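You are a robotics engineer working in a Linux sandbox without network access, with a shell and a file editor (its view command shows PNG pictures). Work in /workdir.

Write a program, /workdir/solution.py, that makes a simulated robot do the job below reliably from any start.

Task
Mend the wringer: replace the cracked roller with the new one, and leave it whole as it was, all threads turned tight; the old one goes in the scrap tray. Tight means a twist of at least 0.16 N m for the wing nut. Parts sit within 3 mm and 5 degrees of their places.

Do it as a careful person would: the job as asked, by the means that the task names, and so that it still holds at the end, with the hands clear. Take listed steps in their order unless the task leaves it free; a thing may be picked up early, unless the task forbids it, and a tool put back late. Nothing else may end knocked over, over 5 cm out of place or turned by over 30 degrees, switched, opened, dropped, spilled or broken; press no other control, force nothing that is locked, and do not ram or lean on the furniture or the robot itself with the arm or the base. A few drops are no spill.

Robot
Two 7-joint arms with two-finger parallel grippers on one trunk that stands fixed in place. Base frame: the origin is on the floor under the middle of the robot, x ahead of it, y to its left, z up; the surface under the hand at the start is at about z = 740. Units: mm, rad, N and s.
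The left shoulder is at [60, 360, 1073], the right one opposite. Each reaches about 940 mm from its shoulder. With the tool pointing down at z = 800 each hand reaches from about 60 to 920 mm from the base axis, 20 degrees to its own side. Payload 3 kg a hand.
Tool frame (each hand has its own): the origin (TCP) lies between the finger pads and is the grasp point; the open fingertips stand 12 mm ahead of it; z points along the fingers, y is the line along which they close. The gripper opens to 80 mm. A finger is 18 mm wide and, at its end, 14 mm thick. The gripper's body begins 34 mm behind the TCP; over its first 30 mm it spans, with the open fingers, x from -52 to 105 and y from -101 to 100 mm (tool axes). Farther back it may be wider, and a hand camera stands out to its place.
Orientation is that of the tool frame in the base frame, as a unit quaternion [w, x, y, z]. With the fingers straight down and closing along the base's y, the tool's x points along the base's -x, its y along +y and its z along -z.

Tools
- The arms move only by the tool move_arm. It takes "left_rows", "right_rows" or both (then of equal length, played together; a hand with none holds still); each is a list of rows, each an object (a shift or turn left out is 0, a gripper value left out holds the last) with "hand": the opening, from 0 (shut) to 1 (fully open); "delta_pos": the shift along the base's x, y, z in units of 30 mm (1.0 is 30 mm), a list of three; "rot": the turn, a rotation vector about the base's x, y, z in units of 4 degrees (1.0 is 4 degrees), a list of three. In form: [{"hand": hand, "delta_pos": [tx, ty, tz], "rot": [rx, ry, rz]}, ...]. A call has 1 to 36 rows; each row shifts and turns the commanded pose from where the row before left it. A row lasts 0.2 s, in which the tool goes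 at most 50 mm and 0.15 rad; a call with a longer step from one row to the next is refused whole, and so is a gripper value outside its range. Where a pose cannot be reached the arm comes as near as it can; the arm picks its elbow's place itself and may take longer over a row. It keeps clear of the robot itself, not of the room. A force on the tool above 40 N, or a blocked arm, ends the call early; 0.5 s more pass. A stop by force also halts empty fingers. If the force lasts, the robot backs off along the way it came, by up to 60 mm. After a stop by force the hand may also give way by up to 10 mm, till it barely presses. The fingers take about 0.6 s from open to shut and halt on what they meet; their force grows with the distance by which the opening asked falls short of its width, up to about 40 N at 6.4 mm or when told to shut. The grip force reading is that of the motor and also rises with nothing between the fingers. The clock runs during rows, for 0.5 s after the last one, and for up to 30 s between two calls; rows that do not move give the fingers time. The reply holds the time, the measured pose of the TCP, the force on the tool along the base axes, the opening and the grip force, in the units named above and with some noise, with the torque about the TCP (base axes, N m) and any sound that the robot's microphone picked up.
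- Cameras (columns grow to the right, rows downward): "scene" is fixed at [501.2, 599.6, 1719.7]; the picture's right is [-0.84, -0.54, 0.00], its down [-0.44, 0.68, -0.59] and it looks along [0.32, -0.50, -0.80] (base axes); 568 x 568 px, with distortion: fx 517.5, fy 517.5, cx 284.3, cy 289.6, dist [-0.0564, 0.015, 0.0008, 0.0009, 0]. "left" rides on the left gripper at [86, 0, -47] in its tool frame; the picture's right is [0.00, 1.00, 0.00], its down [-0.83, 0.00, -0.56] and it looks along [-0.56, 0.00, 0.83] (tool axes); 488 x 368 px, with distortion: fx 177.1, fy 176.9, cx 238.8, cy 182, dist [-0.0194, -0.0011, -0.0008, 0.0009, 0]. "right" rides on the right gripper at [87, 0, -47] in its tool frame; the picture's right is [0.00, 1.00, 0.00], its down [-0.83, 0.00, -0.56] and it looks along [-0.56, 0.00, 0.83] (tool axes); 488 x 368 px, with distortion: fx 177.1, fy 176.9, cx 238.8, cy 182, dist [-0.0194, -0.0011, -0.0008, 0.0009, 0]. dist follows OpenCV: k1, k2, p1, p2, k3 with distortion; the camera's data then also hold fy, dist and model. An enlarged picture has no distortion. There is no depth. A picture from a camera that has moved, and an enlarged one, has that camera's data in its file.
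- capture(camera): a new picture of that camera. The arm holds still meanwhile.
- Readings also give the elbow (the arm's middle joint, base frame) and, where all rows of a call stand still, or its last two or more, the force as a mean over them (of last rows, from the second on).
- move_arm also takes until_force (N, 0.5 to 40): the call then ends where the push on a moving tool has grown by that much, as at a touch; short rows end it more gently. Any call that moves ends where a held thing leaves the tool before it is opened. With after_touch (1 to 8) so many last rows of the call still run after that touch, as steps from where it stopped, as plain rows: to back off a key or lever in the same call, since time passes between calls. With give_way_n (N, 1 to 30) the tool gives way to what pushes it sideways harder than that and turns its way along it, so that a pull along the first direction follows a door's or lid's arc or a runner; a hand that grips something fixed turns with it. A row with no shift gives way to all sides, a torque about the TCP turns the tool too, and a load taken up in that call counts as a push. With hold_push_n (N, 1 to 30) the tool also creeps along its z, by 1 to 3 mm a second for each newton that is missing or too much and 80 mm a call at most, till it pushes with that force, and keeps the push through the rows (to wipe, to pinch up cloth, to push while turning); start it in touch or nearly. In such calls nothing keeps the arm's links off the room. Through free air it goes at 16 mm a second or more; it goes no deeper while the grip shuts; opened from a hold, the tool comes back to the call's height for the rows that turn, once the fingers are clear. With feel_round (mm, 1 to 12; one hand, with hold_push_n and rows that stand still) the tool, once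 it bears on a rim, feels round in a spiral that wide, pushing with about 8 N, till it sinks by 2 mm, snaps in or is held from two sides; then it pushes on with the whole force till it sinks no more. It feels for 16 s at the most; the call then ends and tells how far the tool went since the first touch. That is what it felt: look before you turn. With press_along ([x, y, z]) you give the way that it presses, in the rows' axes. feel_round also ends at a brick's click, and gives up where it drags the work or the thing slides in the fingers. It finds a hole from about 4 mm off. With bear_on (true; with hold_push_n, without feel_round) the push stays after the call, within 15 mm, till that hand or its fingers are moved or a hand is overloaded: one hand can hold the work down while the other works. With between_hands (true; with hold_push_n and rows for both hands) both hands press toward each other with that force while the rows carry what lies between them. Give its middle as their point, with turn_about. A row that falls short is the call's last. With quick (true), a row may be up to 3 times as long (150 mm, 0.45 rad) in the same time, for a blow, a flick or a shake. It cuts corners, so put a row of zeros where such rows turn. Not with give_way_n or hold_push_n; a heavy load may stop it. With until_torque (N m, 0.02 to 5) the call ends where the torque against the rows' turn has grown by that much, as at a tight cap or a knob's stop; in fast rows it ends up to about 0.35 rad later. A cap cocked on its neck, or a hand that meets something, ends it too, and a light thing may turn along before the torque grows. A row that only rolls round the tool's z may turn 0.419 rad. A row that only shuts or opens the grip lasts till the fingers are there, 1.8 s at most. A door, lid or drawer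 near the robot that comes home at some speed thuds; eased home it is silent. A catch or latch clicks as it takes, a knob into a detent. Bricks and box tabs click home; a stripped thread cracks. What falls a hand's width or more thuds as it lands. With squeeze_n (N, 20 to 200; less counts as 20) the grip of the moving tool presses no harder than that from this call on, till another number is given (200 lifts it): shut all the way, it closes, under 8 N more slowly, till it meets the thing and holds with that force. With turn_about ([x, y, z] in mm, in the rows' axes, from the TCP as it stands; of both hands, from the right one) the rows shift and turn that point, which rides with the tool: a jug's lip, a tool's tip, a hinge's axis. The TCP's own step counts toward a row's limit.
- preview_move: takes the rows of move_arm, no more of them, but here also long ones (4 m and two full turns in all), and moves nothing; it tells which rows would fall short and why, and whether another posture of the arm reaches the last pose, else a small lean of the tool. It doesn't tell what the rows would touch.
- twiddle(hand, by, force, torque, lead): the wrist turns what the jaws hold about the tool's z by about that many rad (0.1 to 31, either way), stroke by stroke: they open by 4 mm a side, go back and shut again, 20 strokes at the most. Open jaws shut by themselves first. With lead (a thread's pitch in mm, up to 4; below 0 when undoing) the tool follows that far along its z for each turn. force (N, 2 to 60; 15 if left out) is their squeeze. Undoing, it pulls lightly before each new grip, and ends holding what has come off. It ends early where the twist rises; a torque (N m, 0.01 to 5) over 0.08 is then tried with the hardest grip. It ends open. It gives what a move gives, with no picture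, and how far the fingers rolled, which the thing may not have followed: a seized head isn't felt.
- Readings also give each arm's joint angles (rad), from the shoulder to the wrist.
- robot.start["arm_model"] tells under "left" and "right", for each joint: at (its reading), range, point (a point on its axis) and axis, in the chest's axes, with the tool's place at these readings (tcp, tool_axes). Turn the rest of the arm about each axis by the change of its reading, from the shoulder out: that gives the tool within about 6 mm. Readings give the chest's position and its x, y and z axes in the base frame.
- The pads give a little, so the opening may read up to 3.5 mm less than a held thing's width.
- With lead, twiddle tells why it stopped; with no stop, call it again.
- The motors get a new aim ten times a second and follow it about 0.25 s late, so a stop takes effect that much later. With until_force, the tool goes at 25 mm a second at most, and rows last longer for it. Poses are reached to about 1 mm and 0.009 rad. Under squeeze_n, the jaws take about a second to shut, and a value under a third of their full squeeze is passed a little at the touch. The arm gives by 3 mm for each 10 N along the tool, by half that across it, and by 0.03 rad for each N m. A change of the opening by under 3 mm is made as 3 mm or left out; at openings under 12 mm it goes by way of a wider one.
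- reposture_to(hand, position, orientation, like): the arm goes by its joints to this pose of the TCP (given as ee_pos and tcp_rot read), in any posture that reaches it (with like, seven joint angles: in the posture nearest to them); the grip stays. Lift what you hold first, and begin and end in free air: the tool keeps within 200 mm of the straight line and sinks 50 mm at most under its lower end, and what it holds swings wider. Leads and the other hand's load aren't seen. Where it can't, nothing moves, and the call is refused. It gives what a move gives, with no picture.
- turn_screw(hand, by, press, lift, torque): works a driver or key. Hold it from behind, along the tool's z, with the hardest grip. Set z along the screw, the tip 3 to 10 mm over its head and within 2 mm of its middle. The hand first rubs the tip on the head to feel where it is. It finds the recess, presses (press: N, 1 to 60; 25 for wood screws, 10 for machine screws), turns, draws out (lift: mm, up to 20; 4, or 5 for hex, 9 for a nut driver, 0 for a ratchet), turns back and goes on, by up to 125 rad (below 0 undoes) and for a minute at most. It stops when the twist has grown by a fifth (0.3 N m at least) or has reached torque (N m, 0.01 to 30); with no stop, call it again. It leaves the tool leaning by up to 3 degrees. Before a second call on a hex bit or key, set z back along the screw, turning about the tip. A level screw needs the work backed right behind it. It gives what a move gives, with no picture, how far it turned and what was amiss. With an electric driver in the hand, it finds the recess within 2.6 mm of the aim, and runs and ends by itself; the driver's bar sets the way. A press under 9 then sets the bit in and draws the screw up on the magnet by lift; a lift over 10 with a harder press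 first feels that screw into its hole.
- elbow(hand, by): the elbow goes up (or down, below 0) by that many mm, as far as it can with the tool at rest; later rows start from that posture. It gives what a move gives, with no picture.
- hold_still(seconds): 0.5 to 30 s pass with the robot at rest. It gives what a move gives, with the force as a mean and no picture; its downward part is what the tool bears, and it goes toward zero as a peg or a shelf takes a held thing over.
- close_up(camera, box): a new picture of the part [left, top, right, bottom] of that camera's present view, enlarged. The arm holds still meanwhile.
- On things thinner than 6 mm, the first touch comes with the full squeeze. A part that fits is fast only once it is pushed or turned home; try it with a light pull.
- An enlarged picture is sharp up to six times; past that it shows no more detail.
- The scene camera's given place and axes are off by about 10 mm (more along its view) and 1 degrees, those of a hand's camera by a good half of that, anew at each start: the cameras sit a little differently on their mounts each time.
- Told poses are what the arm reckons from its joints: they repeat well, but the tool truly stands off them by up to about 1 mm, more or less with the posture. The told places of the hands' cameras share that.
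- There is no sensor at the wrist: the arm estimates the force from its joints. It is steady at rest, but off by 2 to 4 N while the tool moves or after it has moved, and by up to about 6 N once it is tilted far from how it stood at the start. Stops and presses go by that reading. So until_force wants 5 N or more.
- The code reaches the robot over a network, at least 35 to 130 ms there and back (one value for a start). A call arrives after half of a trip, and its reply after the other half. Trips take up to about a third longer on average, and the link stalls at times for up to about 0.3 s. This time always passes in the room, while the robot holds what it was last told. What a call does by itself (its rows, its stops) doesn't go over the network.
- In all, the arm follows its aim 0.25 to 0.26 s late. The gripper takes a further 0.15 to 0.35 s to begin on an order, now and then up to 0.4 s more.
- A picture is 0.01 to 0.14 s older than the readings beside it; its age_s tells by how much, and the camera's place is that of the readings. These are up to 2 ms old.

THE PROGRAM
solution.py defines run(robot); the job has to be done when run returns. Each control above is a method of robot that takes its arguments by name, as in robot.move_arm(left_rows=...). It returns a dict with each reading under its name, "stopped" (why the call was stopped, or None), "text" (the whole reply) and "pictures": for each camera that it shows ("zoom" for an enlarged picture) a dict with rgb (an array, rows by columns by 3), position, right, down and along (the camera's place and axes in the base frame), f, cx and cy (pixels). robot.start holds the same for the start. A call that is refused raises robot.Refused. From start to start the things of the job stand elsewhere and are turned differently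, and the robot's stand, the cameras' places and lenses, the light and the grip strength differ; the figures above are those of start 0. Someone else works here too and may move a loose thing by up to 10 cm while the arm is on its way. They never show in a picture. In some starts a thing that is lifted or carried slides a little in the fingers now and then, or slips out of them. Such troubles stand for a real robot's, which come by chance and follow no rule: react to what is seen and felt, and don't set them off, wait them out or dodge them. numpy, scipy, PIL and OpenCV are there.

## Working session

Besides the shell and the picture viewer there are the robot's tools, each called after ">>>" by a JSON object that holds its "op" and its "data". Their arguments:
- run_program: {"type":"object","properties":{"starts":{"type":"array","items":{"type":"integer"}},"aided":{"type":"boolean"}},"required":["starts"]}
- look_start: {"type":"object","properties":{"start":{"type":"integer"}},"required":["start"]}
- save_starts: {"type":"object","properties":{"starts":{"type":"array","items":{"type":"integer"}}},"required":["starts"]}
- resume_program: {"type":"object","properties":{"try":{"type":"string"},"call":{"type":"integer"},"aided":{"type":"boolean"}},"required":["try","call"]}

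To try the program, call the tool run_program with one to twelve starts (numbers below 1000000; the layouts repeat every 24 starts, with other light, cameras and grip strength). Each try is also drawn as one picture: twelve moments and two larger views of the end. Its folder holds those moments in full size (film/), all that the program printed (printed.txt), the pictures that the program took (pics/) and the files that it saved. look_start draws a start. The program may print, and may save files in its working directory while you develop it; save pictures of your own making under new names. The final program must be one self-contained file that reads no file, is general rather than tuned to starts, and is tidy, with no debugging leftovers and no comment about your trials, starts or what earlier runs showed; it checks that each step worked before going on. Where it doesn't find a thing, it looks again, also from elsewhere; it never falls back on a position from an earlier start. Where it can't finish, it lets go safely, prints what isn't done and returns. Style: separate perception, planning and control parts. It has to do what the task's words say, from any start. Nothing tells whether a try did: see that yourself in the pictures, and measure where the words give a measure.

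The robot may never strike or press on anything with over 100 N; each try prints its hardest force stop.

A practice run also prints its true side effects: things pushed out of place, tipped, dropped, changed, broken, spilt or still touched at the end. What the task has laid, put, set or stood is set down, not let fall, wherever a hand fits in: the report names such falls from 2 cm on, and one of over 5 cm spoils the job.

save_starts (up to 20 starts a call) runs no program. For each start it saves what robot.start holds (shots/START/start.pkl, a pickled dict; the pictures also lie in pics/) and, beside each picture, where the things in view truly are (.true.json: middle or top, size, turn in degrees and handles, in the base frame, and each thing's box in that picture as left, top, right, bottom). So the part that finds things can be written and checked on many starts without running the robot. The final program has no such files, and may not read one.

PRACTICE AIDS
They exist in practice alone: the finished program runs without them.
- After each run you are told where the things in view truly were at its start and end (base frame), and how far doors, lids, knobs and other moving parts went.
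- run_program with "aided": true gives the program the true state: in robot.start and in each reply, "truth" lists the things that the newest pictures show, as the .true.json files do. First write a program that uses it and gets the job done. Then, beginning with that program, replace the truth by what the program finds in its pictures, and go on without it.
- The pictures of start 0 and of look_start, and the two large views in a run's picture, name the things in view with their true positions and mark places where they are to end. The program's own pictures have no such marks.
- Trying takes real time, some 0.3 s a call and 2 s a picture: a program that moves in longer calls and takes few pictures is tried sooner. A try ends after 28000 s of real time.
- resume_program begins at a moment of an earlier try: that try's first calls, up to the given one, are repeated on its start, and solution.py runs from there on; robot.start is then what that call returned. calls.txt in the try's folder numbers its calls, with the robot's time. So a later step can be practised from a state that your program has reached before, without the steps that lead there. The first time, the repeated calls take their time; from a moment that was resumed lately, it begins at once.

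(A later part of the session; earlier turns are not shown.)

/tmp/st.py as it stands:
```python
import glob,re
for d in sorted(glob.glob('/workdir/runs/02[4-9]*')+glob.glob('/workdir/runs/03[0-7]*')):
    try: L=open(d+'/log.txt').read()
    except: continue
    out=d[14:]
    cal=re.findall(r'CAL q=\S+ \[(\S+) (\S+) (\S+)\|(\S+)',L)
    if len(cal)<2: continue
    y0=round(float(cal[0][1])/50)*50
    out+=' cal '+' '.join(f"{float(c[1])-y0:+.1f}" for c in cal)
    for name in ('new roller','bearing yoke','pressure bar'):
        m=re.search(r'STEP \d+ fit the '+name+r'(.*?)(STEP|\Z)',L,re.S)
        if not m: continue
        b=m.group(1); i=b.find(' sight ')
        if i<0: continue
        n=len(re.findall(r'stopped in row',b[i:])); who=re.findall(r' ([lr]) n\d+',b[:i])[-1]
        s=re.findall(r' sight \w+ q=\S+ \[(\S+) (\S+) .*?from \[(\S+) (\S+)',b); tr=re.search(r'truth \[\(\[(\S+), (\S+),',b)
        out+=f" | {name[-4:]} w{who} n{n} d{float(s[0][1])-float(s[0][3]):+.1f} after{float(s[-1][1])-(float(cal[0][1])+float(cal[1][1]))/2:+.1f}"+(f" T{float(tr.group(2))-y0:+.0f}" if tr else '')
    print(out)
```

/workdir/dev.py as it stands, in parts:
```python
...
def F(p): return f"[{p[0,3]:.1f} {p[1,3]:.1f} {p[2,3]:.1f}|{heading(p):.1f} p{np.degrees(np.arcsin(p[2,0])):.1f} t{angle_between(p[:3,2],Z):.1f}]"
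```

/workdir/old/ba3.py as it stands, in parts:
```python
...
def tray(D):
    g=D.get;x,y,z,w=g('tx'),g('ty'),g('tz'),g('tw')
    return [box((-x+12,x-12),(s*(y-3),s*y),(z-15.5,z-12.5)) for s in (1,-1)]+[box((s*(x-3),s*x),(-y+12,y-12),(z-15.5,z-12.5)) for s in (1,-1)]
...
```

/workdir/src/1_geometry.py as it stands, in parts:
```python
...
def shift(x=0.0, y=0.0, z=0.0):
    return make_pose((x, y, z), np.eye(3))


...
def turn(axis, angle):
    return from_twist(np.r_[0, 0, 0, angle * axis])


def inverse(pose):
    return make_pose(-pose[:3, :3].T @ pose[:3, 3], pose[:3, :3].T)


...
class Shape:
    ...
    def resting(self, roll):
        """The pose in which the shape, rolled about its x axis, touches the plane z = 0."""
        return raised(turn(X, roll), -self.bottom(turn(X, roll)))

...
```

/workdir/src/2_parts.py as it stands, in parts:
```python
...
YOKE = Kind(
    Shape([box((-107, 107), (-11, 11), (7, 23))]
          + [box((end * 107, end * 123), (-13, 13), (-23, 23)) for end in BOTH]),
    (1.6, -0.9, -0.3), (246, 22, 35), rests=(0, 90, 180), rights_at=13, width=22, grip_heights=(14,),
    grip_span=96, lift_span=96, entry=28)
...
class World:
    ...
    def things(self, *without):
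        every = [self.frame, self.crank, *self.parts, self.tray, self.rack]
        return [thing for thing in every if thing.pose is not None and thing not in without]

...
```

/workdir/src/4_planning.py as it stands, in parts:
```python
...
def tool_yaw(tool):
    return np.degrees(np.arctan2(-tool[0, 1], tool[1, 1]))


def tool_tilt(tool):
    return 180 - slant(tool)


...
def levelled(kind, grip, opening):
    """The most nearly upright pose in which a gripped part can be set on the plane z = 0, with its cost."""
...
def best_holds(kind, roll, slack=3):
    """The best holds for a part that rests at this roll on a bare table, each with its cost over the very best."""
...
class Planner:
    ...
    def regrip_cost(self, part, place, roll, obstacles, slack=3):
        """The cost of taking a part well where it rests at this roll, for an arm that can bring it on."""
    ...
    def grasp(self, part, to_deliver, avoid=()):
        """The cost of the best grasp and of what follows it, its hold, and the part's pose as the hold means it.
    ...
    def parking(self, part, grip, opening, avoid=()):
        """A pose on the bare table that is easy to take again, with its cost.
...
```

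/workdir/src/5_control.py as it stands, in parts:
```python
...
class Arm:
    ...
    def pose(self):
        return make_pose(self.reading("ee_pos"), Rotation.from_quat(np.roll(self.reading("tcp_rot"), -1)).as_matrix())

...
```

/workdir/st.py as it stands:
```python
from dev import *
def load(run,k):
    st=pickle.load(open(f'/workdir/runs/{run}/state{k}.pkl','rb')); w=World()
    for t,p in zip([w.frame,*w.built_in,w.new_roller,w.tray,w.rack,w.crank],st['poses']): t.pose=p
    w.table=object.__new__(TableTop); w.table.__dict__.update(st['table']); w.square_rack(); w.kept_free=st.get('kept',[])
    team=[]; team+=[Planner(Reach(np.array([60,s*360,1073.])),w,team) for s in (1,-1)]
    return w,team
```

```bash
cd /workdir; grep -E "STEP|fit[0-9]+ .* bar|done" runs/069_start233/log.txt | cut -c1-170 | sed -n 1,60p; grep -E "STEP|Setback|fit[0-9]+ .* yoke" runs/069_start229/log.txt | cut -c1-170
```

```text
STEP 0 find the wringer call 0 t=0.0
STEP 1 take off the left wing nut call 46 t=68.1
   done [605.2 275.5 750.4|-105.0 p-0.0 r0.1] truth []
STEP 2 take off the right wing nut call 126 t=210.4
   done [749.0 -554.2 750.4|90.3 p-0.1 r0.1] truth []
STEP 3 take off the pressure bar call 213 t=359.9
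  fit35 confirm bar q=0.77 [720.7 -100.6 906.3|90.0 p-0.1 r0.0] from [720.0 -100.3 906.1|89.9 p-0.0 r-0.0] n1 0.1s
  fit36 inspect_grip bar q=1.00 [721.6 -100.9 948.3|89.9 p-0.0 r0.1] from [721.2 -100.9 948.1|90.0 p-0.0 r0.0] n5 0.4s
  fit37 inspect_grip bar q=1.00 [749.6 -649.4 777.6|-14.7 p0.1 r-0.2] from [749.7 -649.1 777.4|-14.6 p0.1 r-0.2] n5 0.4s
  fit38 confirm bar q=1.00 [749.8 -649.4 748.5|-15.2 p-0.1 r0.0] from [749.1 -649.0 748.1|-15.1 p0.0 r0.0] n1 0.1s
   done [749.8 -649.4 748.5|-15.2 p-0.1 r0.0] truth []
STEP 4 take off the bearing yoke call 229 t=400.4
   done [569.3 -108.5 762.9|89.8 p0.0 r0.1] truth []
STEP 5 put the cracked roller in the scrap tray call 243 t=433.4
   done [712.9 -393.8 767.5|-171.9 p0.0 r0.2] truth []
STEP 6 fit the new roller call 265 t=478.6
   done [720.4 -100.9 844.7|89.9 p-0.1 r-0.2] truth []
STEP 7 fit the bearing yoke call 292 t=525.4
   done [719.2 -100.1 875.4|89.9 p0.0 r-0.6] truth []
STEP 8 fit the pressure bar call 320 t=571.1
  fit68 confirm bar q=0.38 [748.1 -656.0 748.7|-15.4 p-0.1 r0.0] from [749.8 -649.4 748.5|-15.2 p-0.1 r0.0] n1 0.1s
  fit69 sightings bar q=1.00 [838.9 -682.6 749.4|164.5 p0.4 r-1.5] from [841.8 -685.4 748.1|164.0 p0.0 r0.0] n1 0.1s
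  fit70 sightings bar q=0.65 [840.2 -692.8 757.1|-15.4 p-2.4 r86.4] from [841.8 -685.4 757.1|164.0 p0.0 r90.0] n2 0.2s
  fit71 sightings bar q=0.21 [616.1 -279.7 748.8|97.0 p2.9 r-1.6] from [613.8 -269.4 748.1|96.0 p0.0 r0.0] n1 0.1s
  fit72 sightings bar q=0.16 [610.7 -278.4 756.7|-84.3 p-4.4 r85.6] from [613.8 -269.4 757.1|96.0 p0.0 r90.0] n2 0.1s
  fit73 sightings bar q=0.04 [812.9 -240.7 748.1|88.3 p0.0 r0.0] from [813.8 -241.4 748.1|88.0 p0.0 r0.0] n1 0.1s
  fit74 sightings bar q=0.04 [814.5 -239.7 757.3|87.8 p-0.2 r89.8] from [813.8 -241.4 757.1|88.0 p0.0 r90.0] n2 0.2s
  fit75 sightings bar q=0.27 [728.1 -269.2 750.0|118.7 p2.1 r0.5] from [709.8 -269.4 748.1|116.0 p0.0 r0.0] n1 0.1s
  fit76 sightings bar q=0.23 [705.0 -275.3 755.0|-70.9 p-0.7 r88.6] from [709.8 -269.4 757.1|116.0 p0.0 r90.0] n2 0.1s
  fit77 <genexpr> bar q=0.99 [838.3 -682.5 750.6|164.5 p0.7 r-2.7] from [838.9 -682.6 749.4|164.5 p0.4 r-1.5] n1 0.1s
  fit78 <genexpr> bar q=0.98 [838.3 -682.5 750.6|164.5 p0.7 r-2.7] from [838.3 -682.5 750.6|164.5 p0.7 r-2.7] n1 0.1s
  fit79 confirm bar q=1.00 [842.2 -683.5 749.8|164.4 p0.3 r0.0] from [838.3 -682.5 749.9|164.5 p0.7 r0.0] n1 0.1s
  fit80 inspect_grip bar q=1.00 [843.1 -682.9 773.3|164.4 p0.1 r0.1] from [843.0 -683.2 774.1|164.4 p0.3 r0.1] n5 0.3s
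  fit81 inspect_grip bar q=0.99 [719.1 -100.2 947.1|90.1 p-0.5 r-0.1] from [718.8 -99.3 948.4|90.0 p-0.1 r-0.1] n5 0.2s
  fit82 sight bar q=0.95 [719.0 -96.6 946.7|90.0 p-0.4 r-0.2] from [719.1 -98.7 948.1|90.0 p-0.1 r-0.1] n1 0.1s
  fit83 sight bar q=0.95 [719.0 -96.6 946.7|90.0 p-0.4 r-0.2] from [719.1 -95.7 948.1|90.0 p-0.1 r-0.1] n1 0.1s
  fit84 sight bar q=0.94 [719.1 -96.6 946.7|90.0 p-0.3 r-0.2] from [719.1 -101.7 948.1|90.0 p-0.1 r-0.1] n1 0.1s
  fit85 sight bar q=0.95 [719.5 -99.9 906.2|90.0 p0.0 r-1.0] from [719.7 -100.1 906.2|89.8 p-0.3 r-0.3] n1 0.1s
  fit86 sight bar q=0.95 [719.5 -99.9 906.2|90.0 p0.0 r-1.0] from [719.7 -97.1 906.2|89.8 p-0.3 r-0.3] n1 0.1s
  fit87 sight bar q=0.95 [719.5 -99.9 906.2|90.1 p0.0 r-1.1] from [719.7 -103.1 906.2|89.8 p-0.3 r-0.3] n1 0.1s
   done [719.5 -99.9 906.2|90.1 p0.0 r-1.1] truth []
STEP 9 screw on the left wing nut call 361 t=642.9
   done [720.2 33.6 928.3|17.5 p-0.0 r0.8] truth []
STEP 10 screw on the right wing nut call 423 t=754.7
   done [720.3 -234.3 928.4|143.6 p0.2 r0.1] truth []
STEP 11 tighten the left wing nut call 485 t=872.7
   done [720.1 33.2 926.0|169.0 p0.4 r-0.3] truth []
STEP 12 tighten the right wing nut call 517 t=943.7
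   done [720.2 -234.0 926.2|-61.6 p-0.2 r-0.2] truth []
STEP 13 tighten the left wing nut call 549 t=1012.5
   done [719.9 33.2 925.9|169.7 p0.0 r0.3] truth []
STEP 14 check the work call 564 t=1042.0
STEP 0 find the wringer call 0 t=0.0
STEP 1 take off the left wing nut call 46 t=69.8
STEP 2 take off the right wing nut call 126 t=209.0
STEP 3 take off the pressure bar call 206 t=350.3
STEP 4 take off the bearing yoke call 223 t=392.2
  fit39 confirm yoke q=0.80 [720.2 100.1 875.2|89.8 p0.0 r0.0] from [719.9 100.2 875.1|89.9 p-0.0 r-0.0] n1 0.1s
  fit40 inspect_grip yoke q=0.78 [720.2 100.7 920.7|90.5 p-2.5 r0.4] from [719.3 100.7 920.8|89.8 p-0.1 r0.1] n5 0.3s
  fit41 inspect_grip yoke q=0.86 [579.6 81.0 793.5|89.0 p1.6 r0.4] from [579.4 81.0 793.3|89.7 p-0.6 r0.4] n5 0.3s
  fit42 confirm yoke q=0.91 [579.7 80.2 763.5|90.0 p0.3 r0.0] from [580.4 80.2 763.1|89.9 p0.0 r0.0] n1 0.1s
STEP 5 put the cracked roller in the scrap tray call 237 t=423.5
STEP 6 fit the new roller call 260 t=475.2
STEP 7 fit the bearing yoke call 289 t=525.6
  fit59 confirm yoke q=0.93 [579.5 80.5 763.7|89.9 p0.5 r0.0] from [579.7 80.2 763.5|90.0 p0.3 r0.0] n1 0.1s
  fit60 inspect_grip yoke q=0.84 [579.5 83.1 788.7|89.5 p-0.3 r0.5] from [578.5 81.5 788.9|89.9 p0.4 r0.1] n5 0.3s
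Setback (fit the bearing yoke): the bearing yoke slipped out of the fingers.
  fit61 sightings yoke q=0.61 [640.2 96.3 764.6|91.7 p1.0 r3.1] from [640.7 103.8 763.1|92.0 p0.0 r0.0] n1 0.1s
  fit62 sightings yoke q=0.92 [635.4 106.7 752.9|91.2 p-0.1 r89.5] from [640.7 103.8 753.1|92.0 p0.0 r90.0] n2 0.2s
  fit63 sightings yoke q=0.48 [656.7 100.1 761.1|-90.1 p2.9 r4.3] from [640.7 103.8 763.1|92.0 p0.0 r0.0] n2 0.2s
  fit64 sightings yoke q=0.21 [646.1 -283.3 763.1|87.4 p0.1 r0.4] from [647.0 -282.8 763.1|88.0 p0.0 r0.0] n1 0.1s
  fit65 sightings yoke q=0.26 [625.3 -275.9 752.0|-89.2 p3.2 r86.7] from [647.0 -282.8 753.1|88.0 p0.0 r90.0] n2 0.2s
  fit66 sightings yoke q=0.26 [634.9 -279.6 762.7|-97.0 p2.2 r-0.3] from [647.0 -282.8 763.1|88.0 p0.0 r0.0] n2 0.2s
  fit67 sightings yoke q=0.35 [708.7 -193.2 761.4|-175.2 p-0.3 r-0.2] from [713.0 -207.4 763.1|172.0 p0.0 r0.0] n1 0.1s
  fit68 sightings yoke q=0.53 [713.9 -194.6 752.3|168.1 p-3.5 r86.4] from [713.0 -207.4 753.1|172.0 p0.0 r90.0] n2 0.1s
  fit69 sightings yoke q=0.53 [712.2 -200.5 764.3|168.4 p-3.9 r1.0] from [713.0 -207.4 763.1|172.0 p0.0 r0.0] n2 0.2s
  fit70 sightings yoke q=0.16 [695.1 -270.3 763.5|127.7 p-0.8 r-0.5] from [703.5 -267.1 763.1|120.0 p0.0 r0.0] n1 0.1s
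  fit71 sightings yoke q=0.23 [717.8 -249.7 752.4|130.9 p1.5 r88.4] from [703.5 -267.1 753.1|120.0 p0.0 r90.0] n2 0.2s
  fit72 sightings yoke q=0.18 [702.6 -254.3 763.8|-46.7 p-0.4 r-0.0] from [703.5 -267.1 763.1|120.0 p0.0 r0.0] n2 0.2s
  fit73 sightings yoke q=0.49 [719.8 100.2 875.2|90.0 p-0.2 r-0.0] from [719.9 100.2 875.1|89.9 p-0.0 r-0.0] n1 0.1s
  fit74 sightings yoke q=0.17 [719.8 100.2 889.1|88.2 p-6.1 r-0.2] from [719.9 100.2 889.1|89.9 p-6.5 r-0.0] n1 0.0s
  fit75 sightings yoke q=0.15 [720.5 100.2 889.2|92.0 p6.1 r-0.3] from [719.9 100.2 889.1|89.9 p6.5 r-0.0] n1 0.0s
  fit76 sightings yoke q=0.30 [719.5 100.2 903.1|91.8 p-0.5 r-0.0] from [719.9 100.2 903.1|89.9 p-0.0 r-0.0] n1 0.0s
  fit77 <genexpr> yoke q=0.86 [635.5 106.4 753.0|91.2 p0.2 r89.8] from [635.4 106.7 752.9|91.2 p-0.1 r89.5] n1 0.1s
  fit78 <genexpr> yoke q=0.90 [635.4 106.5 752.9|91.3 p0.1 r89.9] from [635.5 106.4 753.0|91.2 p0.2 r89.8] n1 0.1s
  fit79 <genexpr> yoke q=0.81 [635.4 106.4 753.1|91.2 p0.2 r89.7] from [635.5 106.4 753.0|91.2 p0.2 r89.8] n1 0.1s
  fit80 confirm yoke q=0.92 [634.4 106.7 753.6|91.4 p0.1 r89.2] from [635.5 106.4 753.5|91.2 p0.2 r89.8] n1 0.1s
  fit81 inspect_grip yoke q=0.90 [636.8 106.4 779.0|91.0 p0.1 r89.3] from [635.1 106.3 778.9|91.3 p0.4 r89.1] n5 0.4s
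  fit82 inspect_grip yoke q=0.94 [844.8 -403.6 781.9|14.8 p-0.4 r88.8] from [843.9 -400.3 783.1|15.1 p0.1 r89.7] n5 0.5s
  fit83 sightings yoke q=0.36 [734.5 -230.0 762.9|151.7 p0.1 r0.1] from [734.4 -230.4 763.1|152.0 p0.0 r0.0] n1 0.1s
  fit84 sightings yoke q=0.62 [734.5 -247.9 754.6|-15.2 p1.6 r88.1] from [734.4 -230.4 753.1|152.0 p0.0 r90.0] n2 0.1s
  fit85 sightings yoke q=0.35 [731.2 -244.3 763.0|152.6 p0.2 r0.7] from [734.4 -230.4 763.1|152.0 p0.0 r0.0] n2 0.1s
  fit86 sightings yoke q=0.33 [734.3 -53.7 763.3|79.0 p3.7 r0.2] from [765.8 -60.7 763.1|68.0 p0.0 r0.0] n1 0.1s
  fit87 sightings yoke q=0.37 [739.9 -60.3 753.2|-104.6 p-3.0 r87.0] from [765.8 -60.7 753.1|68.0 p0.0 r90.0] n2 0.2s
  fit88 sightings yoke q=0.24 [744.3 -76.1 760.2|-104.0 p-2.4 r-0.1] from [765.8 -60.7 763.1|68.0 p0.0 r0.0] n2 0.2s
  fit89 sightings yoke q=0.17 [688.2 -108.0 763.1|68.0 p-0.1 r0.1] from [687.2 -107.9 763.1|68.0 p0.0 r0.0] n1 0.1s
  fit90 sightings yoke q=0.36 [700.5 -135.4 752.6|76.1 p-0.1 r89.3] from [687.2 -107.9 753.1|68.0 p0.0 r90.0] n2 0.1s
  fit91 sightings yoke q=0.24 [700.2 -123.7 761.0|71.7 p-0.5 r1.0] from [687.2 -107.9 763.1|68.0 p0.0 r0.0] n2 0.1s
  fit92 sightings yoke q=0.09 [735.6 -408.9 762.9|72.9 p0.1 r-0.1] from [734.4 -406.4 763.1|72.0 p0.0 r0.0] n1 0.1s
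  fit93 sightings yoke q=0.14 [747.1 -399.6 752.9|-107.3 p1.4 r88.3] from [734.4 -406.4 753.1|72.0 p0.0 r90.0] n2 0.2s
  fit94 sightings yoke q=0.11 [733.2 -406.2 763.2|71.2 p0.1 r0.1] from [734.4 -406.4 763.1|72.0 p0.0 r0.0] n2 0.2s
  fit95 <genexpr> yoke q=0.53 [736.9 -258.2 744.5|-14.6 p0.3 r86.8] from [734.5 -247.9 754.6|-15.2 p1.6 r88.1] n1 0.1s
  fit96 <genexpr> yoke q=0.54 [737.6 -258.1 743.6|-14.6 p0.2 r86.8] from [736.9 -258.2 744.5|-14.6 p0.3 r86.8] n1 0.1s
  fit97 <genexpr> yoke q=0.54 [736.8 -258.1 744.5|-14.6 p0.2 r86.8] from [736.9 -258.2 744.5|-14.6 p0.3 r86.8] n1 0.1s
  fit98 sightings yoke q=0.10 [480.1 -217.7 764.2|-0.6 p-0.9 r-1.1] from [461.0 -233.6 763.1|0.0 p0.0 r0.0] n1 0.1s
  fit99 sightings yoke q=0.09 [462.7 -229.7 753.6|9.6 p-0.9 r88.8] from [461.0 -233.6 753.1|0.0 p0.0 r90.0] n2 0.1s
  fit100 sightings yoke q=0.08 [476.0 -232.8 761.9|177.3 p0.2 r0.5] from [461.0 -233.6 763.1|0.0 p0.0 r0.0] n2 0.2s
  fit101 sightings yoke q=0.43 [750.7 -249.6 763.8|150.4 p0.9 r-0.3] from [737.5 -233.6 763.1|152.0 p0.0 r0.0] n1 0.1s
  fit102 sightings yoke q=0.55 [743.9 -248.9 752.6|-14.6 p0.1 r89.0] from [737.5 -233.6 753.1|152.0 p0.0 r90.0] n2 0.1s
  fit103 sightings yoke q=0.71 [756.0 -223.0 764.4|163.3 p-2.0 r0.5] from [737.5 -233.6 763.1|152.0 p0.0 r0.0] n2 0.1s
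  fit104 sightings yoke q=0.26 [759.4 -193.9 760.2|106.5 p-2.3 r-0.0] from [762.7 -170.7 763.1|116.0 p0.0 r0.0] n1 0.1s
  fit105 sightings yoke q=0.31 [755.8 -175.2 753.3|-61.1 p2.0 r88.0] from [762.7 -170.7 753.1|116.0 p0.0 r90.0] n2 0.2s
  fit106 sightings yoke q=0.28 [761.0 -172.3 762.9|-63.6 p0.8 r-0.2] from [762.7 -170.7 763.1|116.0 p0.0 r0.0] n2 0.2s
  fit107 sightings yoke q=0.49 [848.9 -419.5 760.5|14.8 p0.2 r1.6] from [850.7 -415.9 763.1|16.0 p0.0 r0.0] n1 0.1s
  fit108 sightings yoke q=0.87 [842.6 -397.9 755.0|15.0 p-1.0 r89.0] from [850.7 -415.9 753.1|16.0 p0.0 r90.0] n2 0.2s
  fit109 sightings yoke q=0.83 [846.5 -411.8 762.1|15.1 p-0.8 r-0.7] from [850.7 -415.9 763.1|16.0 p0.0 r0.0] n2 0.2s
  fit110 <genexpr> yoke q=0.93 [842.7 -397.2 753.2|14.8 p-0.2 r89.1] from [842.6 -397.9 755.0|15.0 p-1.0 r89.0] n1 0.1s
  fit111 <genexpr> yoke q=0.92 [842.7 -397.4 753.4|14.8 p-0.2 r89.1] from [842.7 -397.2 753.2|14.8 p-0.2 r89.1] n1 0.1s
  fit112 <genexpr> yoke q=0.95 [842.8 -397.1 753.4|14.9 p-0.2 r89.2] from [842.7 -397.2 753.2|14.8 p-0.2 r89.1] n1 0.1s
  fit113 confirm yoke q=0.75 [843.0 -396.2 752.7|14.2 p0.5 r89.5] from [842.7 -397.2 753.5|14.8 p-0.2 r89.8] n1 0.1s
  fit114 inspect_grip yoke q=0.88 [844.1 -399.1 779.0|13.9 p0.0 r89.5] from [843.2 -395.4 778.2|14.1 p0.5 r89.5] n5 0.4s
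  fit115 inspect_grip yoke q=0.88 [867.2 -444.8 783.3|15.4 p-0.6 r85.0] from [867.8 -446.8 784.4|15.0 p-0.4 r85.3] n5 0.4s
  fit116 sightings yoke q=0.35 [741.3 -82.3 760.8|89.9 p2.6 r-1.5] from [749.1 -73.8 763.1|104.0 p0.0 r0.0] n1 0.1s
  fit117 sightings yoke q=0.09 [747.1 -74.8 753.1|-74.9 p0.3 r89.6] from [749.1 -73.8 753.1|104.0 p0.0 r90.0] n2 0.1s
  fit118 sightings yoke q=0.08 [750.5 -73.1 763.0|103.3 p0.6 r0.3] from [749.1 -73.8 763.1|104.0 p0.0 r0.0] n2 0.1s
  fit119 sightings yoke q=0.51 [704.2 -233.9 763.1|165.3 p0.1 r-0.1] from [701.9 -234.0 763.1|164.0 p0.0 r0.0] n1 0.1s
  fit120 sightings yoke q=0.51 [696.4 -251.3 749.0|-14.6 p0.3 r87.8] from [701.9 -234.0 753.1|164.0 p0.0 r90.0] n2 0.1s
  fit121 sightings yoke q=0.62 [701.6 -246.4 764.6|166.2 p1.1 r-0.6] from [701.9 -234.0 763.1|164.0 p0.0 r0.0] n2 0.1s
  fit122 sightings yoke q=0.52 [726.1 -273.0 761.3|166.4 p1.5 r-1.3] from [730.2 -240.3 763.1|168.0 p0.0 r0.0] n1 0.1s
  fit123 sightings yoke q=0.59 [749.8 -239.5 752.0|165.8 p-1.7 r88.3] from [730.2 -240.3 753.1|168.0 p0.0 r90.0] n2 0.1s
  fit124 sightings yoke q=0.63 [734.9 -253.9 763.0|-11.9 p-3.9 r0.2] from [730.2 -240.3 763.1|168.0 p0.0 r0.0] n2 0.1s
  fit125 sightings yoke q=0.74 [716.4 -201.8 762.7|163.7 p-1.9 r0.6] from [717.7 -208.9 763.1|168.0 p0.0 r0.0] n1 0.0s
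  fit126 sightings yoke q=0.73 [717.6 -203.1 752.4|-16.1 p1.8 r88.2] from [717.7 -208.9 753.1|168.0 p0.0 r90.0] n2 0.1s
  fit127 sightings yoke q=0.74 [717.8 -199.2 763.0|162.7 p-0.4 r0.4] from [717.7 -208.9 763.1|168.0 p0.0 r0.0] n2 0.1s
  fit128 <genexpr> yoke q=0.68 [734.2 -255.5 763.1|-13.9 p-1.4 r-5.3] from [734.9 -253.9 763.0|-11.9 p-3.9 r0.2] n1 0.1s
  fit129 <genexpr> yoke q=0.66 [734.3 -255.6 763.2|-13.9 p-1.3 r-5.3] from [734.2 -255.5 763.1|-13.9 p-1.4 r-5.3] n1 0.0s
  fit130 <genexpr> yoke q=0.65 [734.1 -255.6 763.2|-13.9 p-1.4 r-5.4] from [734.2 -255.5 763.1|-13.9 p-1.4 r-5.3] n1 0.1s
  fit131 <genexpr> yoke q=0.73 [705.3 -249.3 767.4|165.5 p0.0 r-1.5] from [701.6 -246.4 764.6|166.2 p1.1 r-0.6] n1 0.1s
  fit132 <genexpr> yoke q=0.51 [705.0 -249.3 767.6|165.5 p0.1 r-1.5] from [705.3 -249.3 767.4|165.5 p0.0 r-1.5] n1 0.0s
  fit133 <genexpr> yoke q=0.70 [705.3 -249.4 768.6|165.5 p-0.2 r-1.5] from [705.3 -249.3 767.4|165.5 p0.0 r-1.5] n1 0.1s
  fit134 sightings yoke q=0.16 [610.9 330.7 763.0|144.0 p0.3 r-0.0] from [611.2 330.0 763.1|144.0 p0.0 r0.0] n1 0.1s
  fit135 sightings yoke q=0.16 [608.4 323.7 753.9|143.6 p-0.6 r89.0] from [611.2 330.0 753.1|144.0 p0.0 r90.0] n2 0.1s
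  fit136 sightings yoke q=0.14 [610.1 331.3 763.1|-35.7 p0.1 r0.0] from [611.2 330.0 763.1|144.0 p0.0 r0.0] n2 0.1s
  fit137 sightings yoke q=0.11 [585.8 642.1 763.0|51.8 p-0.8 r0.0] from [586.1 641.2 763.1|52.0 p0.0 r0.0] n1 0.1s
  fit138 sightings yoke q=0.12 [598.5 646.8 755.4|64.9 p2.0 r88.0] from [586.1 641.2 753.1|52.0 p0.0 r90.0] n2 0.1s
  fit139 sightings yoke q=0.13 [593.7 647.5 762.0|44.3 p0.5 r0.6] from [586.1 641.2 763.1|52.0 p0.0 r0.0] n2 0.2s
  fit140 sightings yoke q=0.48 [672.0 121.3 763.4|91.5 p3.3 r3.1] from [683.5 116.3 763.1|80.0 p0.0 r0.0] n1 0.1s
  fit141 sightings yoke q=0.66 [693.9 104.1 754.8|88.7 p-1.5 r88.4] from [683.5 116.3 753.1|80.0 p0.0 r90.0] n2 0.1s
  fit142 sightings yoke q=0.54 [678.1 105.0 765.6|-89.7 p-0.9 r-2.3] from [683.5 116.3 763.1|80.0 p0.0 r0.0] n2 0.2s
  fit143 sightings yoke q=0.31 [635.3 273.5 761.5|176.7 p3.6 r1.4] from [639.5 273.4 763.1|176.0 p0.0 r0.0] n1 0.1s
  fit144 sightings yoke q=0.36 [618.6 270.7 751.6|-0.7 p-0.5 r89.1] from [639.5 273.4 753.1|176.0 p0.0 r90.0] n2 0.1s
  fit145 sightings yoke q=0.26 [635.8 257.4 763.4|-1.2 p-2.0 r0.4] from [639.5 273.4 763.1|176.0 p0.0 r0.0] n2 0.1s
  fit146 sightings yoke q=0.35 [732.6 -229.8 763.4|155.5 p-0.8 r0.0] from [733.8 -229.4 763.1|156.0 p0.0 r0.0] n1 0.1s
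  fit147 sightings yoke q=0.66 [740.5 -252.1 757.1|-15.8 p3.0 r85.4] from [733.8 -229.4 753.1|156.0 p0.0 r90.0] n2 0.1s
  fit148 sightings yoke q=0.62 [730.1 -253.5 763.8|164.1 p-2.0 r0.7] from [733.8 -229.4 763.1|156.0 p0.0 r0.0] n2 0.2s
  fit149 sightings yoke q=0.47 [868.0 -453.0 764.6|15.4 p-0.8 r3.1] from [868.9 -452.6 763.1|16.0 p0.0 r0.0] n1 0.1s
  fit150 sightings yoke q=0.74 [867.5 -449.5 752.8|15.7 p-0.1 r89.8] from [868.9 -452.6 753.1|16.0 p0.0 r90.0] n2 0.2s
  fit151 sightings yoke q=0.38 [865.1 -452.2 757.5|16.3 p1.2 r-1.3] from [868.9 -452.6 763.1|16.0 p0.0 r0.0] n2 0.2s
  fit152 sightings yoke q=0.28 [844.6 -459.3 763.2|16.1 p0.6 r-0.4] from [843.8 -458.8 763.1|16.0 p0.0 r0.0] n1 0.1s
  fit153 sightings yoke q=0.77 [864.9 -447.7 756.7|15.0 p-1.4 r86.9] from [843.8 -458.8 753.1|16.0 p0.0 r90.0] n2 0.2s
  fit154 sightings yoke q=0.34 [847.9 -455.0 761.3|-164.3 p0.1 r0.6] from [843.8 -458.8 763.1|16.0 p0.0 r0.0] n2 0.2s
  fit155 sightings yoke q=0.27 [752.6 -60.8 761.9|72.8 p2.0 r-0.5] from [758.9 -56.6 763.1|72.0 p0.0 r0.0] n1 0.1s
  fit156 sightings yoke q=0.30 [758.9 -55.2 753.2|71.8 p-0.6 r89.3] from [758.9 -56.6 753.1|72.0 p0.0 r90.0] n2 0.1s
  fit157 sightings yoke q=0.47 [729.1 -73.2 763.4|-102.5 p-3.4 r0.3] from [758.9 -56.6 763.1|72.0 p0.0 r0.0] n2 0.1s
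  fit158 <genexpr> yoke q=0.80 [867.5 -449.5 752.8|15.7 p-0.1 r89.8] from [864.9 -447.7 756.7|15.0 p-1.4 r86.9] n1 0.1s
  fit159 <genexpr> yoke q=0.74 [867.4 -449.6 752.8|15.7 p-0.1 r89.7] from [867.5 -449.5 752.8|15.7 p-0.1 r89.8] n1 0.1s
  fit160 <genexpr> yoke q=0.98 [867.5 -449.1 753.1|15.8 p-0.1 r89.8] from [867.5 -449.5 752.8|15.7 p-0.1 r89.8] n1 0.1s
  fit161 confirm yoke q=0.75 [867.7 -448.2 753.1|15.1 p0.4 r89.6] from [867.5 -449.5 753.4|15.7 p-0.1 r89.9] n1 0.1s
  fit162 inspect_grip yoke q=0.94 [867.3 -449.6 778.9|14.8 p0.1 r89.5] from [866.8 -447.2 778.1|15.1 p0.3 r89.7] n5 0.3s
  fit163 inspect_grip yoke q=0.99 [592.1 67.9 782.8|-89.9 p0.0 r82.3] from [594.0 67.9 783.7|-89.8 p-0.2 r87.7] n5 0.4s
  fit164 sightings yoke q=0.58 [568.0 74.0 763.2|91.7 p1.1 r2.3] from [568.1 72.2 763.1|92.0 p0.0 r0.0] n1 0.1s
  fit165 sightings yoke q=0.96 [591.9 69.0 753.1|-88.9 p0.1 r88.9] from [568.1 72.2 753.1|92.0 p0.0 r90.0] n2 0.2s
  fit166 sightings yoke q=0.69 [583.0 75.7 761.7|92.1 p2.5 r-4.1] from [568.1 72.2 763.1|92.0 p0.0 r0.0] n2 0.2s
  fit167 sightings yoke q=0.45 [570.0 2.8 761.6|91.2 p0.1 r2.6] from [574.4 -0.1 763.1|100.0 p0.0 r0.0] n1 0.1s
  fit168 sightings yoke q=0.43 [592.3 -4.6 756.0|-88.5 p-0.6 r87.9] from [574.4 -0.1 753.1|100.0 p0.0 r90.0] n2 0.2s
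  fit169 sightings yoke q=0.32 [575.4 0.4 763.3|-80.2 p0.2 r-0.1] from [574.4 -0.1 763.1|100.0 p0.0 r0.0] n2 0.2s
  fit170 sightings yoke q=0.10 [662.5 -295.0 763.1|58.1 p0.0 r-0.2] from [662.4 -295.5 763.1|60.0 p0.0 r0.0] n1 0.1s
  fit171 sightings yoke q=0.21 [661.0 -293.6 752.8|-120.3 p0.1 r89.8] from [662.4 -295.5 753.1|60.0 p0.0 r90.0] n2 0.1s
  fit172 sightings yoke q=0.13 [660.9 -294.6 763.0|-120.1 p0.2 r-0.0] from [662.4 -295.5 763.1|60.0 p0.0 r0.0] n2 0.1s
  fit173 sightings yoke q=0.24 [600.5 -280.8 761.1|89.3 p-3.8 r0.2] from [621.5 -286.1 763.1|76.0 p0.0 r0.0] n1 0.1s
  fit174 sightings yoke q=0.25 [608.1 -283.1 751.5|83.2 p4.1 r85.5] from [621.5 -286.1 753.1|76.0 p0.0 r90.0] n2 0.2s
  fit175 sightings yoke q=0.21 [622.2 -287.0 763.1|-103.7 p0.6 r0.0] from [621.5 -286.1 763.1|76.0 p0.0 r0.0] n2 0.2s
  fit176 sightings yoke q=0.03 [719.7 99.5 875.1|89.7 p-0.0 r-0.0] from [719.9 100.2 875.1|89.9 p-0.0 r-0.0] n1 0.0s
  fit177 sightings yoke q=0.00 [719.9 100.2 889.1|89.9 p-6.5 r-0.0] from [719.9 100.2 889.1|89.9 p-6.5 r-0.0] n1 0.0s
  fit178 sightings yoke q=0.00 [719.9 101.8 889.2|89.8 p6.7 r-0.0] from [719.9 100.2 889.1|89.9 p6.5 r-0.0] n1 0.0s
  fit179 sightings yoke q=0.00 [719.9 100.2 903.1|89.9 p-0.0 r-0.0] from [719.9 100.2 903.1|89.9 p-0.0 r-0.0] n1 0.0s
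  fit180 <genexpr> yoke q=0.86 [591.7 68.8 753.3|-88.7 p-0.1 r89.2] from [591.9 69.0 753.1|-88.9 p0.1 r88.9] n1 0.1s
  fit181 <genexpr> yoke q=0.96 [591.9 68.8 753.1|-88.8 p-0.1 r89.1] from [591.7 68.8 753.3|-88.7 p-0.1 r89.2] n1 0.1s
  fit182 <genexpr> yoke q=0.79 [591.5 68.9 753.5|-88.8 p-0.2 r89.2] from [591.7 68.8 753.3|-88.7 p-0.1 r89.2] n1 0.1s
  fit183 confirm yoke q=0.93 [591.8 69.6 753.0|-88.4 p-0.3 r89.1] from [591.7 68.8 753.4|-88.7 p-0.1 r89.9] n1 0.1s
  fit184 inspect_grip yoke q=0.99 [590.6 69.3 777.4|-88.7 p-0.1 r85.4] from [592.4 69.3 777.7|-88.5 p-0.1 r89.0] n5 0.4s
  fit185 inspect_grip yoke q=0.97 [554.9 -399.2 795.2|-89.8 p0.9 r6.7] from [555.6 -399.1 794.3|-89.9 p0.1 r12.2] n5 0.4s
  fit186 sightings yoke q=0.96 [559.0 -398.7 763.3|89.4 p0.1 r-0.4] from [559.1 -398.8 763.1|88.0 p0.0 r0.0] n1 0.1s
  fit187 sightings yoke q=0.41 [566.8 -389.5 754.3|-90.9 p0.3 r89.6] from [559.1 -398.8 753.1|88.0 p0.0 r90.0] n2 0.2s
  fit188 sightings yoke q=0.50 [574.4 -398.1 765.6|87.6 p-2.9 r-0.2] from [559.1 -398.8 763.1|88.0 p0.0 r0.0] n2 0.2s
  fit189 sightings yoke q=0.38 [657.0 -118.7 763.2|88.9 p-1.3 r1.0] from [650.3 -109.6 763.1|80.0 p0.0 r0.0] n1 0.1s
  fit190 sightings yoke q=0.44 [671.2 -109.2 753.9|75.3 p-0.7 r89.3] from [650.3 -109.6 753.1|80.0 p0.0 r90.0] n2 0.2s
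  fit191 sightings yoke q=0.36 [640.7 -112.3 763.2|66.2 p2.0 r0.4] from [650.3 -109.6 763.1|80.0 p0.0 r0.0] n2 0.2s
  fit192 sightings yoke q=0.96 [559.0 -398.5 763.3|89.2 p-0.2 r-0.1] from [534.0 -373.6 763.1|68.0 p0.0 r0.0] n1 0.1s
  fit193 sightings yoke q=0.23 [531.1 -363.5 754.5|-114.7 p-1.1 r88.5] from [534.0 -373.6 753.1|68.0 p0.0 r90.0] n2 0.2s
  fit194 sightings yoke q=0.26 [534.7 -362.5 763.8|62.8 p0.4 r0.2] from [534.0 -373.6 763.1|68.0 p0.0 r0.0] n2 0.2s
  fit195 sightings yoke q=0.38 [685.8 -127.8 761.7|87.4 p1.3 r-0.1] from [697.4 -122.2 763.1|84.0 p0.0 r0.0] n1 0.1s
  fit196 sightings yoke q=0.41 [713.0 -122.3 753.8|-89.9 p2.3 r87.6] from [697.4 -122.2 753.1|84.0 p0.0 r90.0] n2 0.1s
  fit197 sightings yoke q=0.37 [712.5 -135.8 763.6|81.3 p-0.1 r-0.2] from [697.4 -122.2 763.1|84.0 p0.0 r0.0] n2 0.1s
  fit198 <genexpr> yoke q=0.94 [559.1 -398.9 763.0|89.5 p0.3 r0.0] from [559.0 -398.5 763.3|89.2 p-0.2 r-0.1] n1 0.1s
  fit199 <genexpr> yoke q=0.96 [559.0 -398.7 763.1|89.5 p0.2 r0.0] from [559.1 -398.9 763.0|89.5 p0.3 r0.0] n1 0.1s
  fit200 <genexpr> yoke q=0.91 [559.1 -399.1 762.8|89.5 p0.3 r0.1] from [559.1 -398.9 763.0|89.5 p0.3 r0.0] n1 0.1s
  fit201 confirm yoke q=0.99 [559.0 -399.3 763.7|89.4 p-0.1 r0.0] from [559.1 -398.9 763.7|89.5 p0.3 r-0.0] n1 0.1s
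  fit202 inspect_grip yoke q=0.98 [559.0 -399.9 787.5|89.4 p0.1 r0.0] from [559.2 -398.4 788.0|89.3 p-0.1 r0.1] n5 0.4s
  fit203 inspect_grip yoke q=0.96 [719.9 99.0 919.1|90.2 p-0.6 r-0.1] from [720.3 100.7 921.3|89.9 p0.1 r0.0] n5 0.5s
  fit204 sight yoke q=0.86 [720.4 98.8 923.9|89.8 p0.7 r-0.2] from [720.0 99.9 921.2|90.2 p0.0 r-0.1] n1 0.1s
  fit205 sight yoke q=0.86 [720.4 98.8 923.9|89.8 p0.7 r-0.2] from [720.0 102.9 921.2|90.2 p0.0 r-0.1] n1 0.1s
  fit206 sight yoke q=0.86 [720.4 98.8 923.9|89.8 p0.7 r-0.2] from [720.0 96.9 921.2|90.2 p0.0 r-0.1] n1 0.1s
  fit207 sight yoke q=0.82 [720.2 100.0 875.3|89.5 p-0.0 r-0.2] from [719.7 100.1 875.8|89.7 p0.1 r0.1] n1 0.2s
  fit208 sight yoke q=0.83 [719.8 100.6 875.6|89.7 p0.1 r-0.2] from [719.7 103.1 875.8|89.7 p0.1 r0.1] n1 0.2s
  fit209 sight yoke q=0.82 [720.7 100.1 874.9|89.7 p0.2 r-0.3] from [719.7 97.1 875.8|89.7 p0.1 r0.1] n1 0.2s
STEP 8 fit the pressure bar call 482 t=845.0
Setback (fit the pressure bar): the pressure bar slipped out of the fingers.
STEP 9 screw on the left wing nut call 530 t=923.4
Setback (screw on the left wing nut): the fingers missed the left wing nut.
Setback (screw on the left wing nut): the left wing nut slipped out of the fingers.
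STEP 10 screw on the right wing nut call 628 t=1103.5
STEP 11 tighten the left wing nut call 691 t=1220.6
STEP 12 tighten the right wing nut call 727 t=1307.1
STEP 13 tighten the left wing nut call 756 t=1378.7
STEP 14 check the work call 771 t=1406.8
```

```bash
cd /workdir; cat t2.py; for d in runs/0{49,51,53,59,65,67,69}_*; do [ -f $d/log.txt ] && echo "$d $(grep -A400 'STEP 7' $d/log.txt | grep -m1 '   done' | sed -E 's/.*\|([-0-9.]+) .*/\1/') $(grep -A900 'STEP 8' $d/log.txt | grep -m1 '   done' | sed -E 's/.*\|([-0-9.]+) .*/\1/')"; done | awk '$2<0||$3<0'
```

```text
# offline planning check on all layouts
exec(open('/workdir/dev.py').read())
class T0(TableTop):
    def __init__(s,c):
        s.grid=level_grid(c,900,740,6); g=s.grid-[c[0],c[1],0]
        s.to_edge=6*cv2.distanceTransform(np.uint8((g[...,0]>-210)&(g[...,0]<300)&(abs(g[...,1])<670)),cv2.DIST_L2,5); s.sides=(c[1]-670,c[1]+670)
def setup(s):
    L=layout(s); w=World(); c=L['pressure bar']['centre']; w.set_wringer(shift(c[0],c[1],740)@turn(Z,90)); w.table=T0(c)
    t=L['new roller']; w.new_roller.pose=shift(*t['centre'])@turn(Z,t['yaw']); t=L['scrap']; w.tray.pose=shift(*t['top'][:2],740)@turn(Z,t['yaw']); w.rack.pose=shift(c[0]+38,c[1]+318.5,740); w.square_rack()
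    team=[]; team+=[Planner(Reach(np.array([60,sg*360.,1073])),w,team) for sg in (1,-1)]
    return w,dict(zip('lr',team)),c
def move(w,P,c,part,deliver):
    out=''
    for _ in range(4):
        pl={h:P[h].grasp(part,deliver) for h in P}; h=min(pl,key=lambda h:pl[h][0]+0.05*abs(part.pose[1,3]-P[h].reach.shoulder[1])); cost,hold,pose=pl[h]
        if hold is None: return out+'NONE '
        g=inverse(hold.pose); out+=f"{h}{cost:.0f}"+(f"[o{g[0,3]:.0f} t{tool_tilt(pose@hold.pose):.0f}]" if hold.cost>0 or tool_tilt(pose@hold.pose)>1 else '')
        if not hold.lifts:
            way=P[h].slide(part,pose@hold.pose,hold.opening,P[h].clear_slides(part))[1]; part.pose=shift(*way)@part.pose; out+=f"~{way[:2].round()}"; continue
        goal=P[h].arrival(part,g)[1] if deliver and hold.delivers else None
        if goal is not None: part.pose=goal; return out+' '
        p=P[h].parking(part,g,hold.opening)[1]
        if p is None: return out+'NOPARK '
        out+=f"({p[0,3]-c[0]:.0f},{p[1,3]-c[1]:.0f},{heading(p):.0f}"+(f" res{slant(p):.0f} t{tool_tilt(p@hold.pose):.0f})" if slant(p)>1 and not part.kind.round else ')')
        rest=0 if part.kind.round or slant(p)<(40 if part.kind is NUT else 19) else 90
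        part.pose=shift(*p[:2,3],740)@turn(Z,heading(p))@part.shape.resting(rest)
        if not deliver: return out+' '
    return out+'LOOP '
if sys.argv[0].endswith('t2.py'):
  for s in map(int,sys.argv[1:]) if sys.argv[1:] else range(24):
    t0=time.time(); w,P,c=setup(s); w.kept_free=P['l'].regrasp_places(); out=f'{s} K{np.round(w.kept_free[0][:2,3]-c[:2])} '
    for part in w.built_in[:4]: out+=move(w,P,c,part,False)
    out+='| '
    for part in (w.old_roller,w.new_roller,w.yoke,w.bar,*w.nuts): out+=move(w,P,c,part,True)
    print(out,'%.0fs'%(time.time()-t0),flush=True)
runs/053_start171 89.7 
runs/059_start180  
runs/065_start202  
runs/065_start211  
```

```bash
cd /workdir; cat > t16.py <<'E'
from st import *
w,team=load('069_start229',7)
y=w.yoke
def desc(P,part,tried=()):
    out=[]
    for h,p in zip('lr',team):
        t0=time.time(); cost,hold,pose=p.grasp(part,True)
        if hold is None: out.append((np.inf,h,None,None)); continue
        g=inverse(hold.pose); lv=levelled(part.kind,g,hold.opening)
        pc,pp=p.parking(part,g,hold.opening,tried)
        print('  ',h,round(cost),'over' if hold.overturns else 'plain',hold.lifts,'holdcost',round(hold.cost),'tilt',round(tool_tilt(pose@hold.pose)),'yaw',round(tool_yaw(pose@hold.pose)),'lev',round(lv[0]),'park',round(pc),pp is not None and F(pp),'%.1fs'%(time.time()-t0))
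        out.append((cost+0.05*abs(part.pose[1,3]-p.reach.shoulder[1]),h,hold,pp))
    return min(out,key=lambda o:o[0])
for x,yy,hd in [(634.4,106.7,91.4),(843,-396.2,14.2),(867.7,-448.2,15.1),(591.8,69.6,-88.4)]:
    y.pose=shift(x,yy,740)@turn(Z,hd)@y.shape.resting(90)
    print(F(y.pose),'regrip',team[0].regrip_cost(y,shift(x,yy,740)@turn(Z,hd),90,w.things(y))); desc(team,y)
print([(round(c),round(h.cost),round(tool_tilt(y.shape.resting(90)@h.pose))) for c,h in best_holds(YOKE,90)])
print(F(w.bar.pose),[F(n.pose) for n in w.nuts],F(w.tray.pose),F(w.rack.pose))
E
python3 t16.py
```

```text
[634.4 106.7 753.0|91.4 p0.0 t90.0] regrip inf
   l 562 over True holdcost 32 tilt 6 yaw 1 lev 270 park 119 [544.0 44.2 753.1|89.9 p0.0 t90.0] 2.6s
   r 546 over True holdcost 32 tilt 6 yaw 1 lev 270 park 87 [844.0 -399.8 753.1|14.9 p0.0 t90.0] 2.7s
[843.0 -396.2 753.0|14.2 p0.0 t90.0] regrip 8.526512829121202e-14
   r 346 over True holdcost 52 tilt 30 yaw 104 lev 33 park 70 [832.0 -423.8 765.2|29.9 p-0.0 t11.0] 4.5s
[867.7 -448.2 753.0|15.1 p0.0 t90.0] regrip 7.219264121760858
   r 354 over True holdcost 52 tilt 30 yaw 105 lev 33 park 71 [844.0 -423.8 765.2|29.9 p-0.0 t11.0] 3.6s
[591.8 69.6 753.0|-88.4 p0.0 t90.0] regrip 0.0
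   l 390 over True holdcost 52 tilt 30 yaw 2 lev 33 park 158 [568.0 524.2 765.2|-90.1 p-0.0 t11.0] 4.5s
   r 350 over True holdcost 52 tilt 30 yaw 2 lev 33 park 78 [592.0 68.2 765.2|89.9 p-0.0 t11.0] 3.5s
[(0, 52, 30), (0, 52, 30)]
[748.8 595.6 749.0|164.6 p0.4 t0.4] ['[602.8 272.8 750.4|-59.7 p-0.2 t0.2]', '[615.9 -351.7 750.4|-149.9 p-0.2 t0.3]'] [735.7 -222.0 740.1|165.6 p0.0 t0.0] [761.0 419.4 740.1|89.9 p0.0 t0.0]
```

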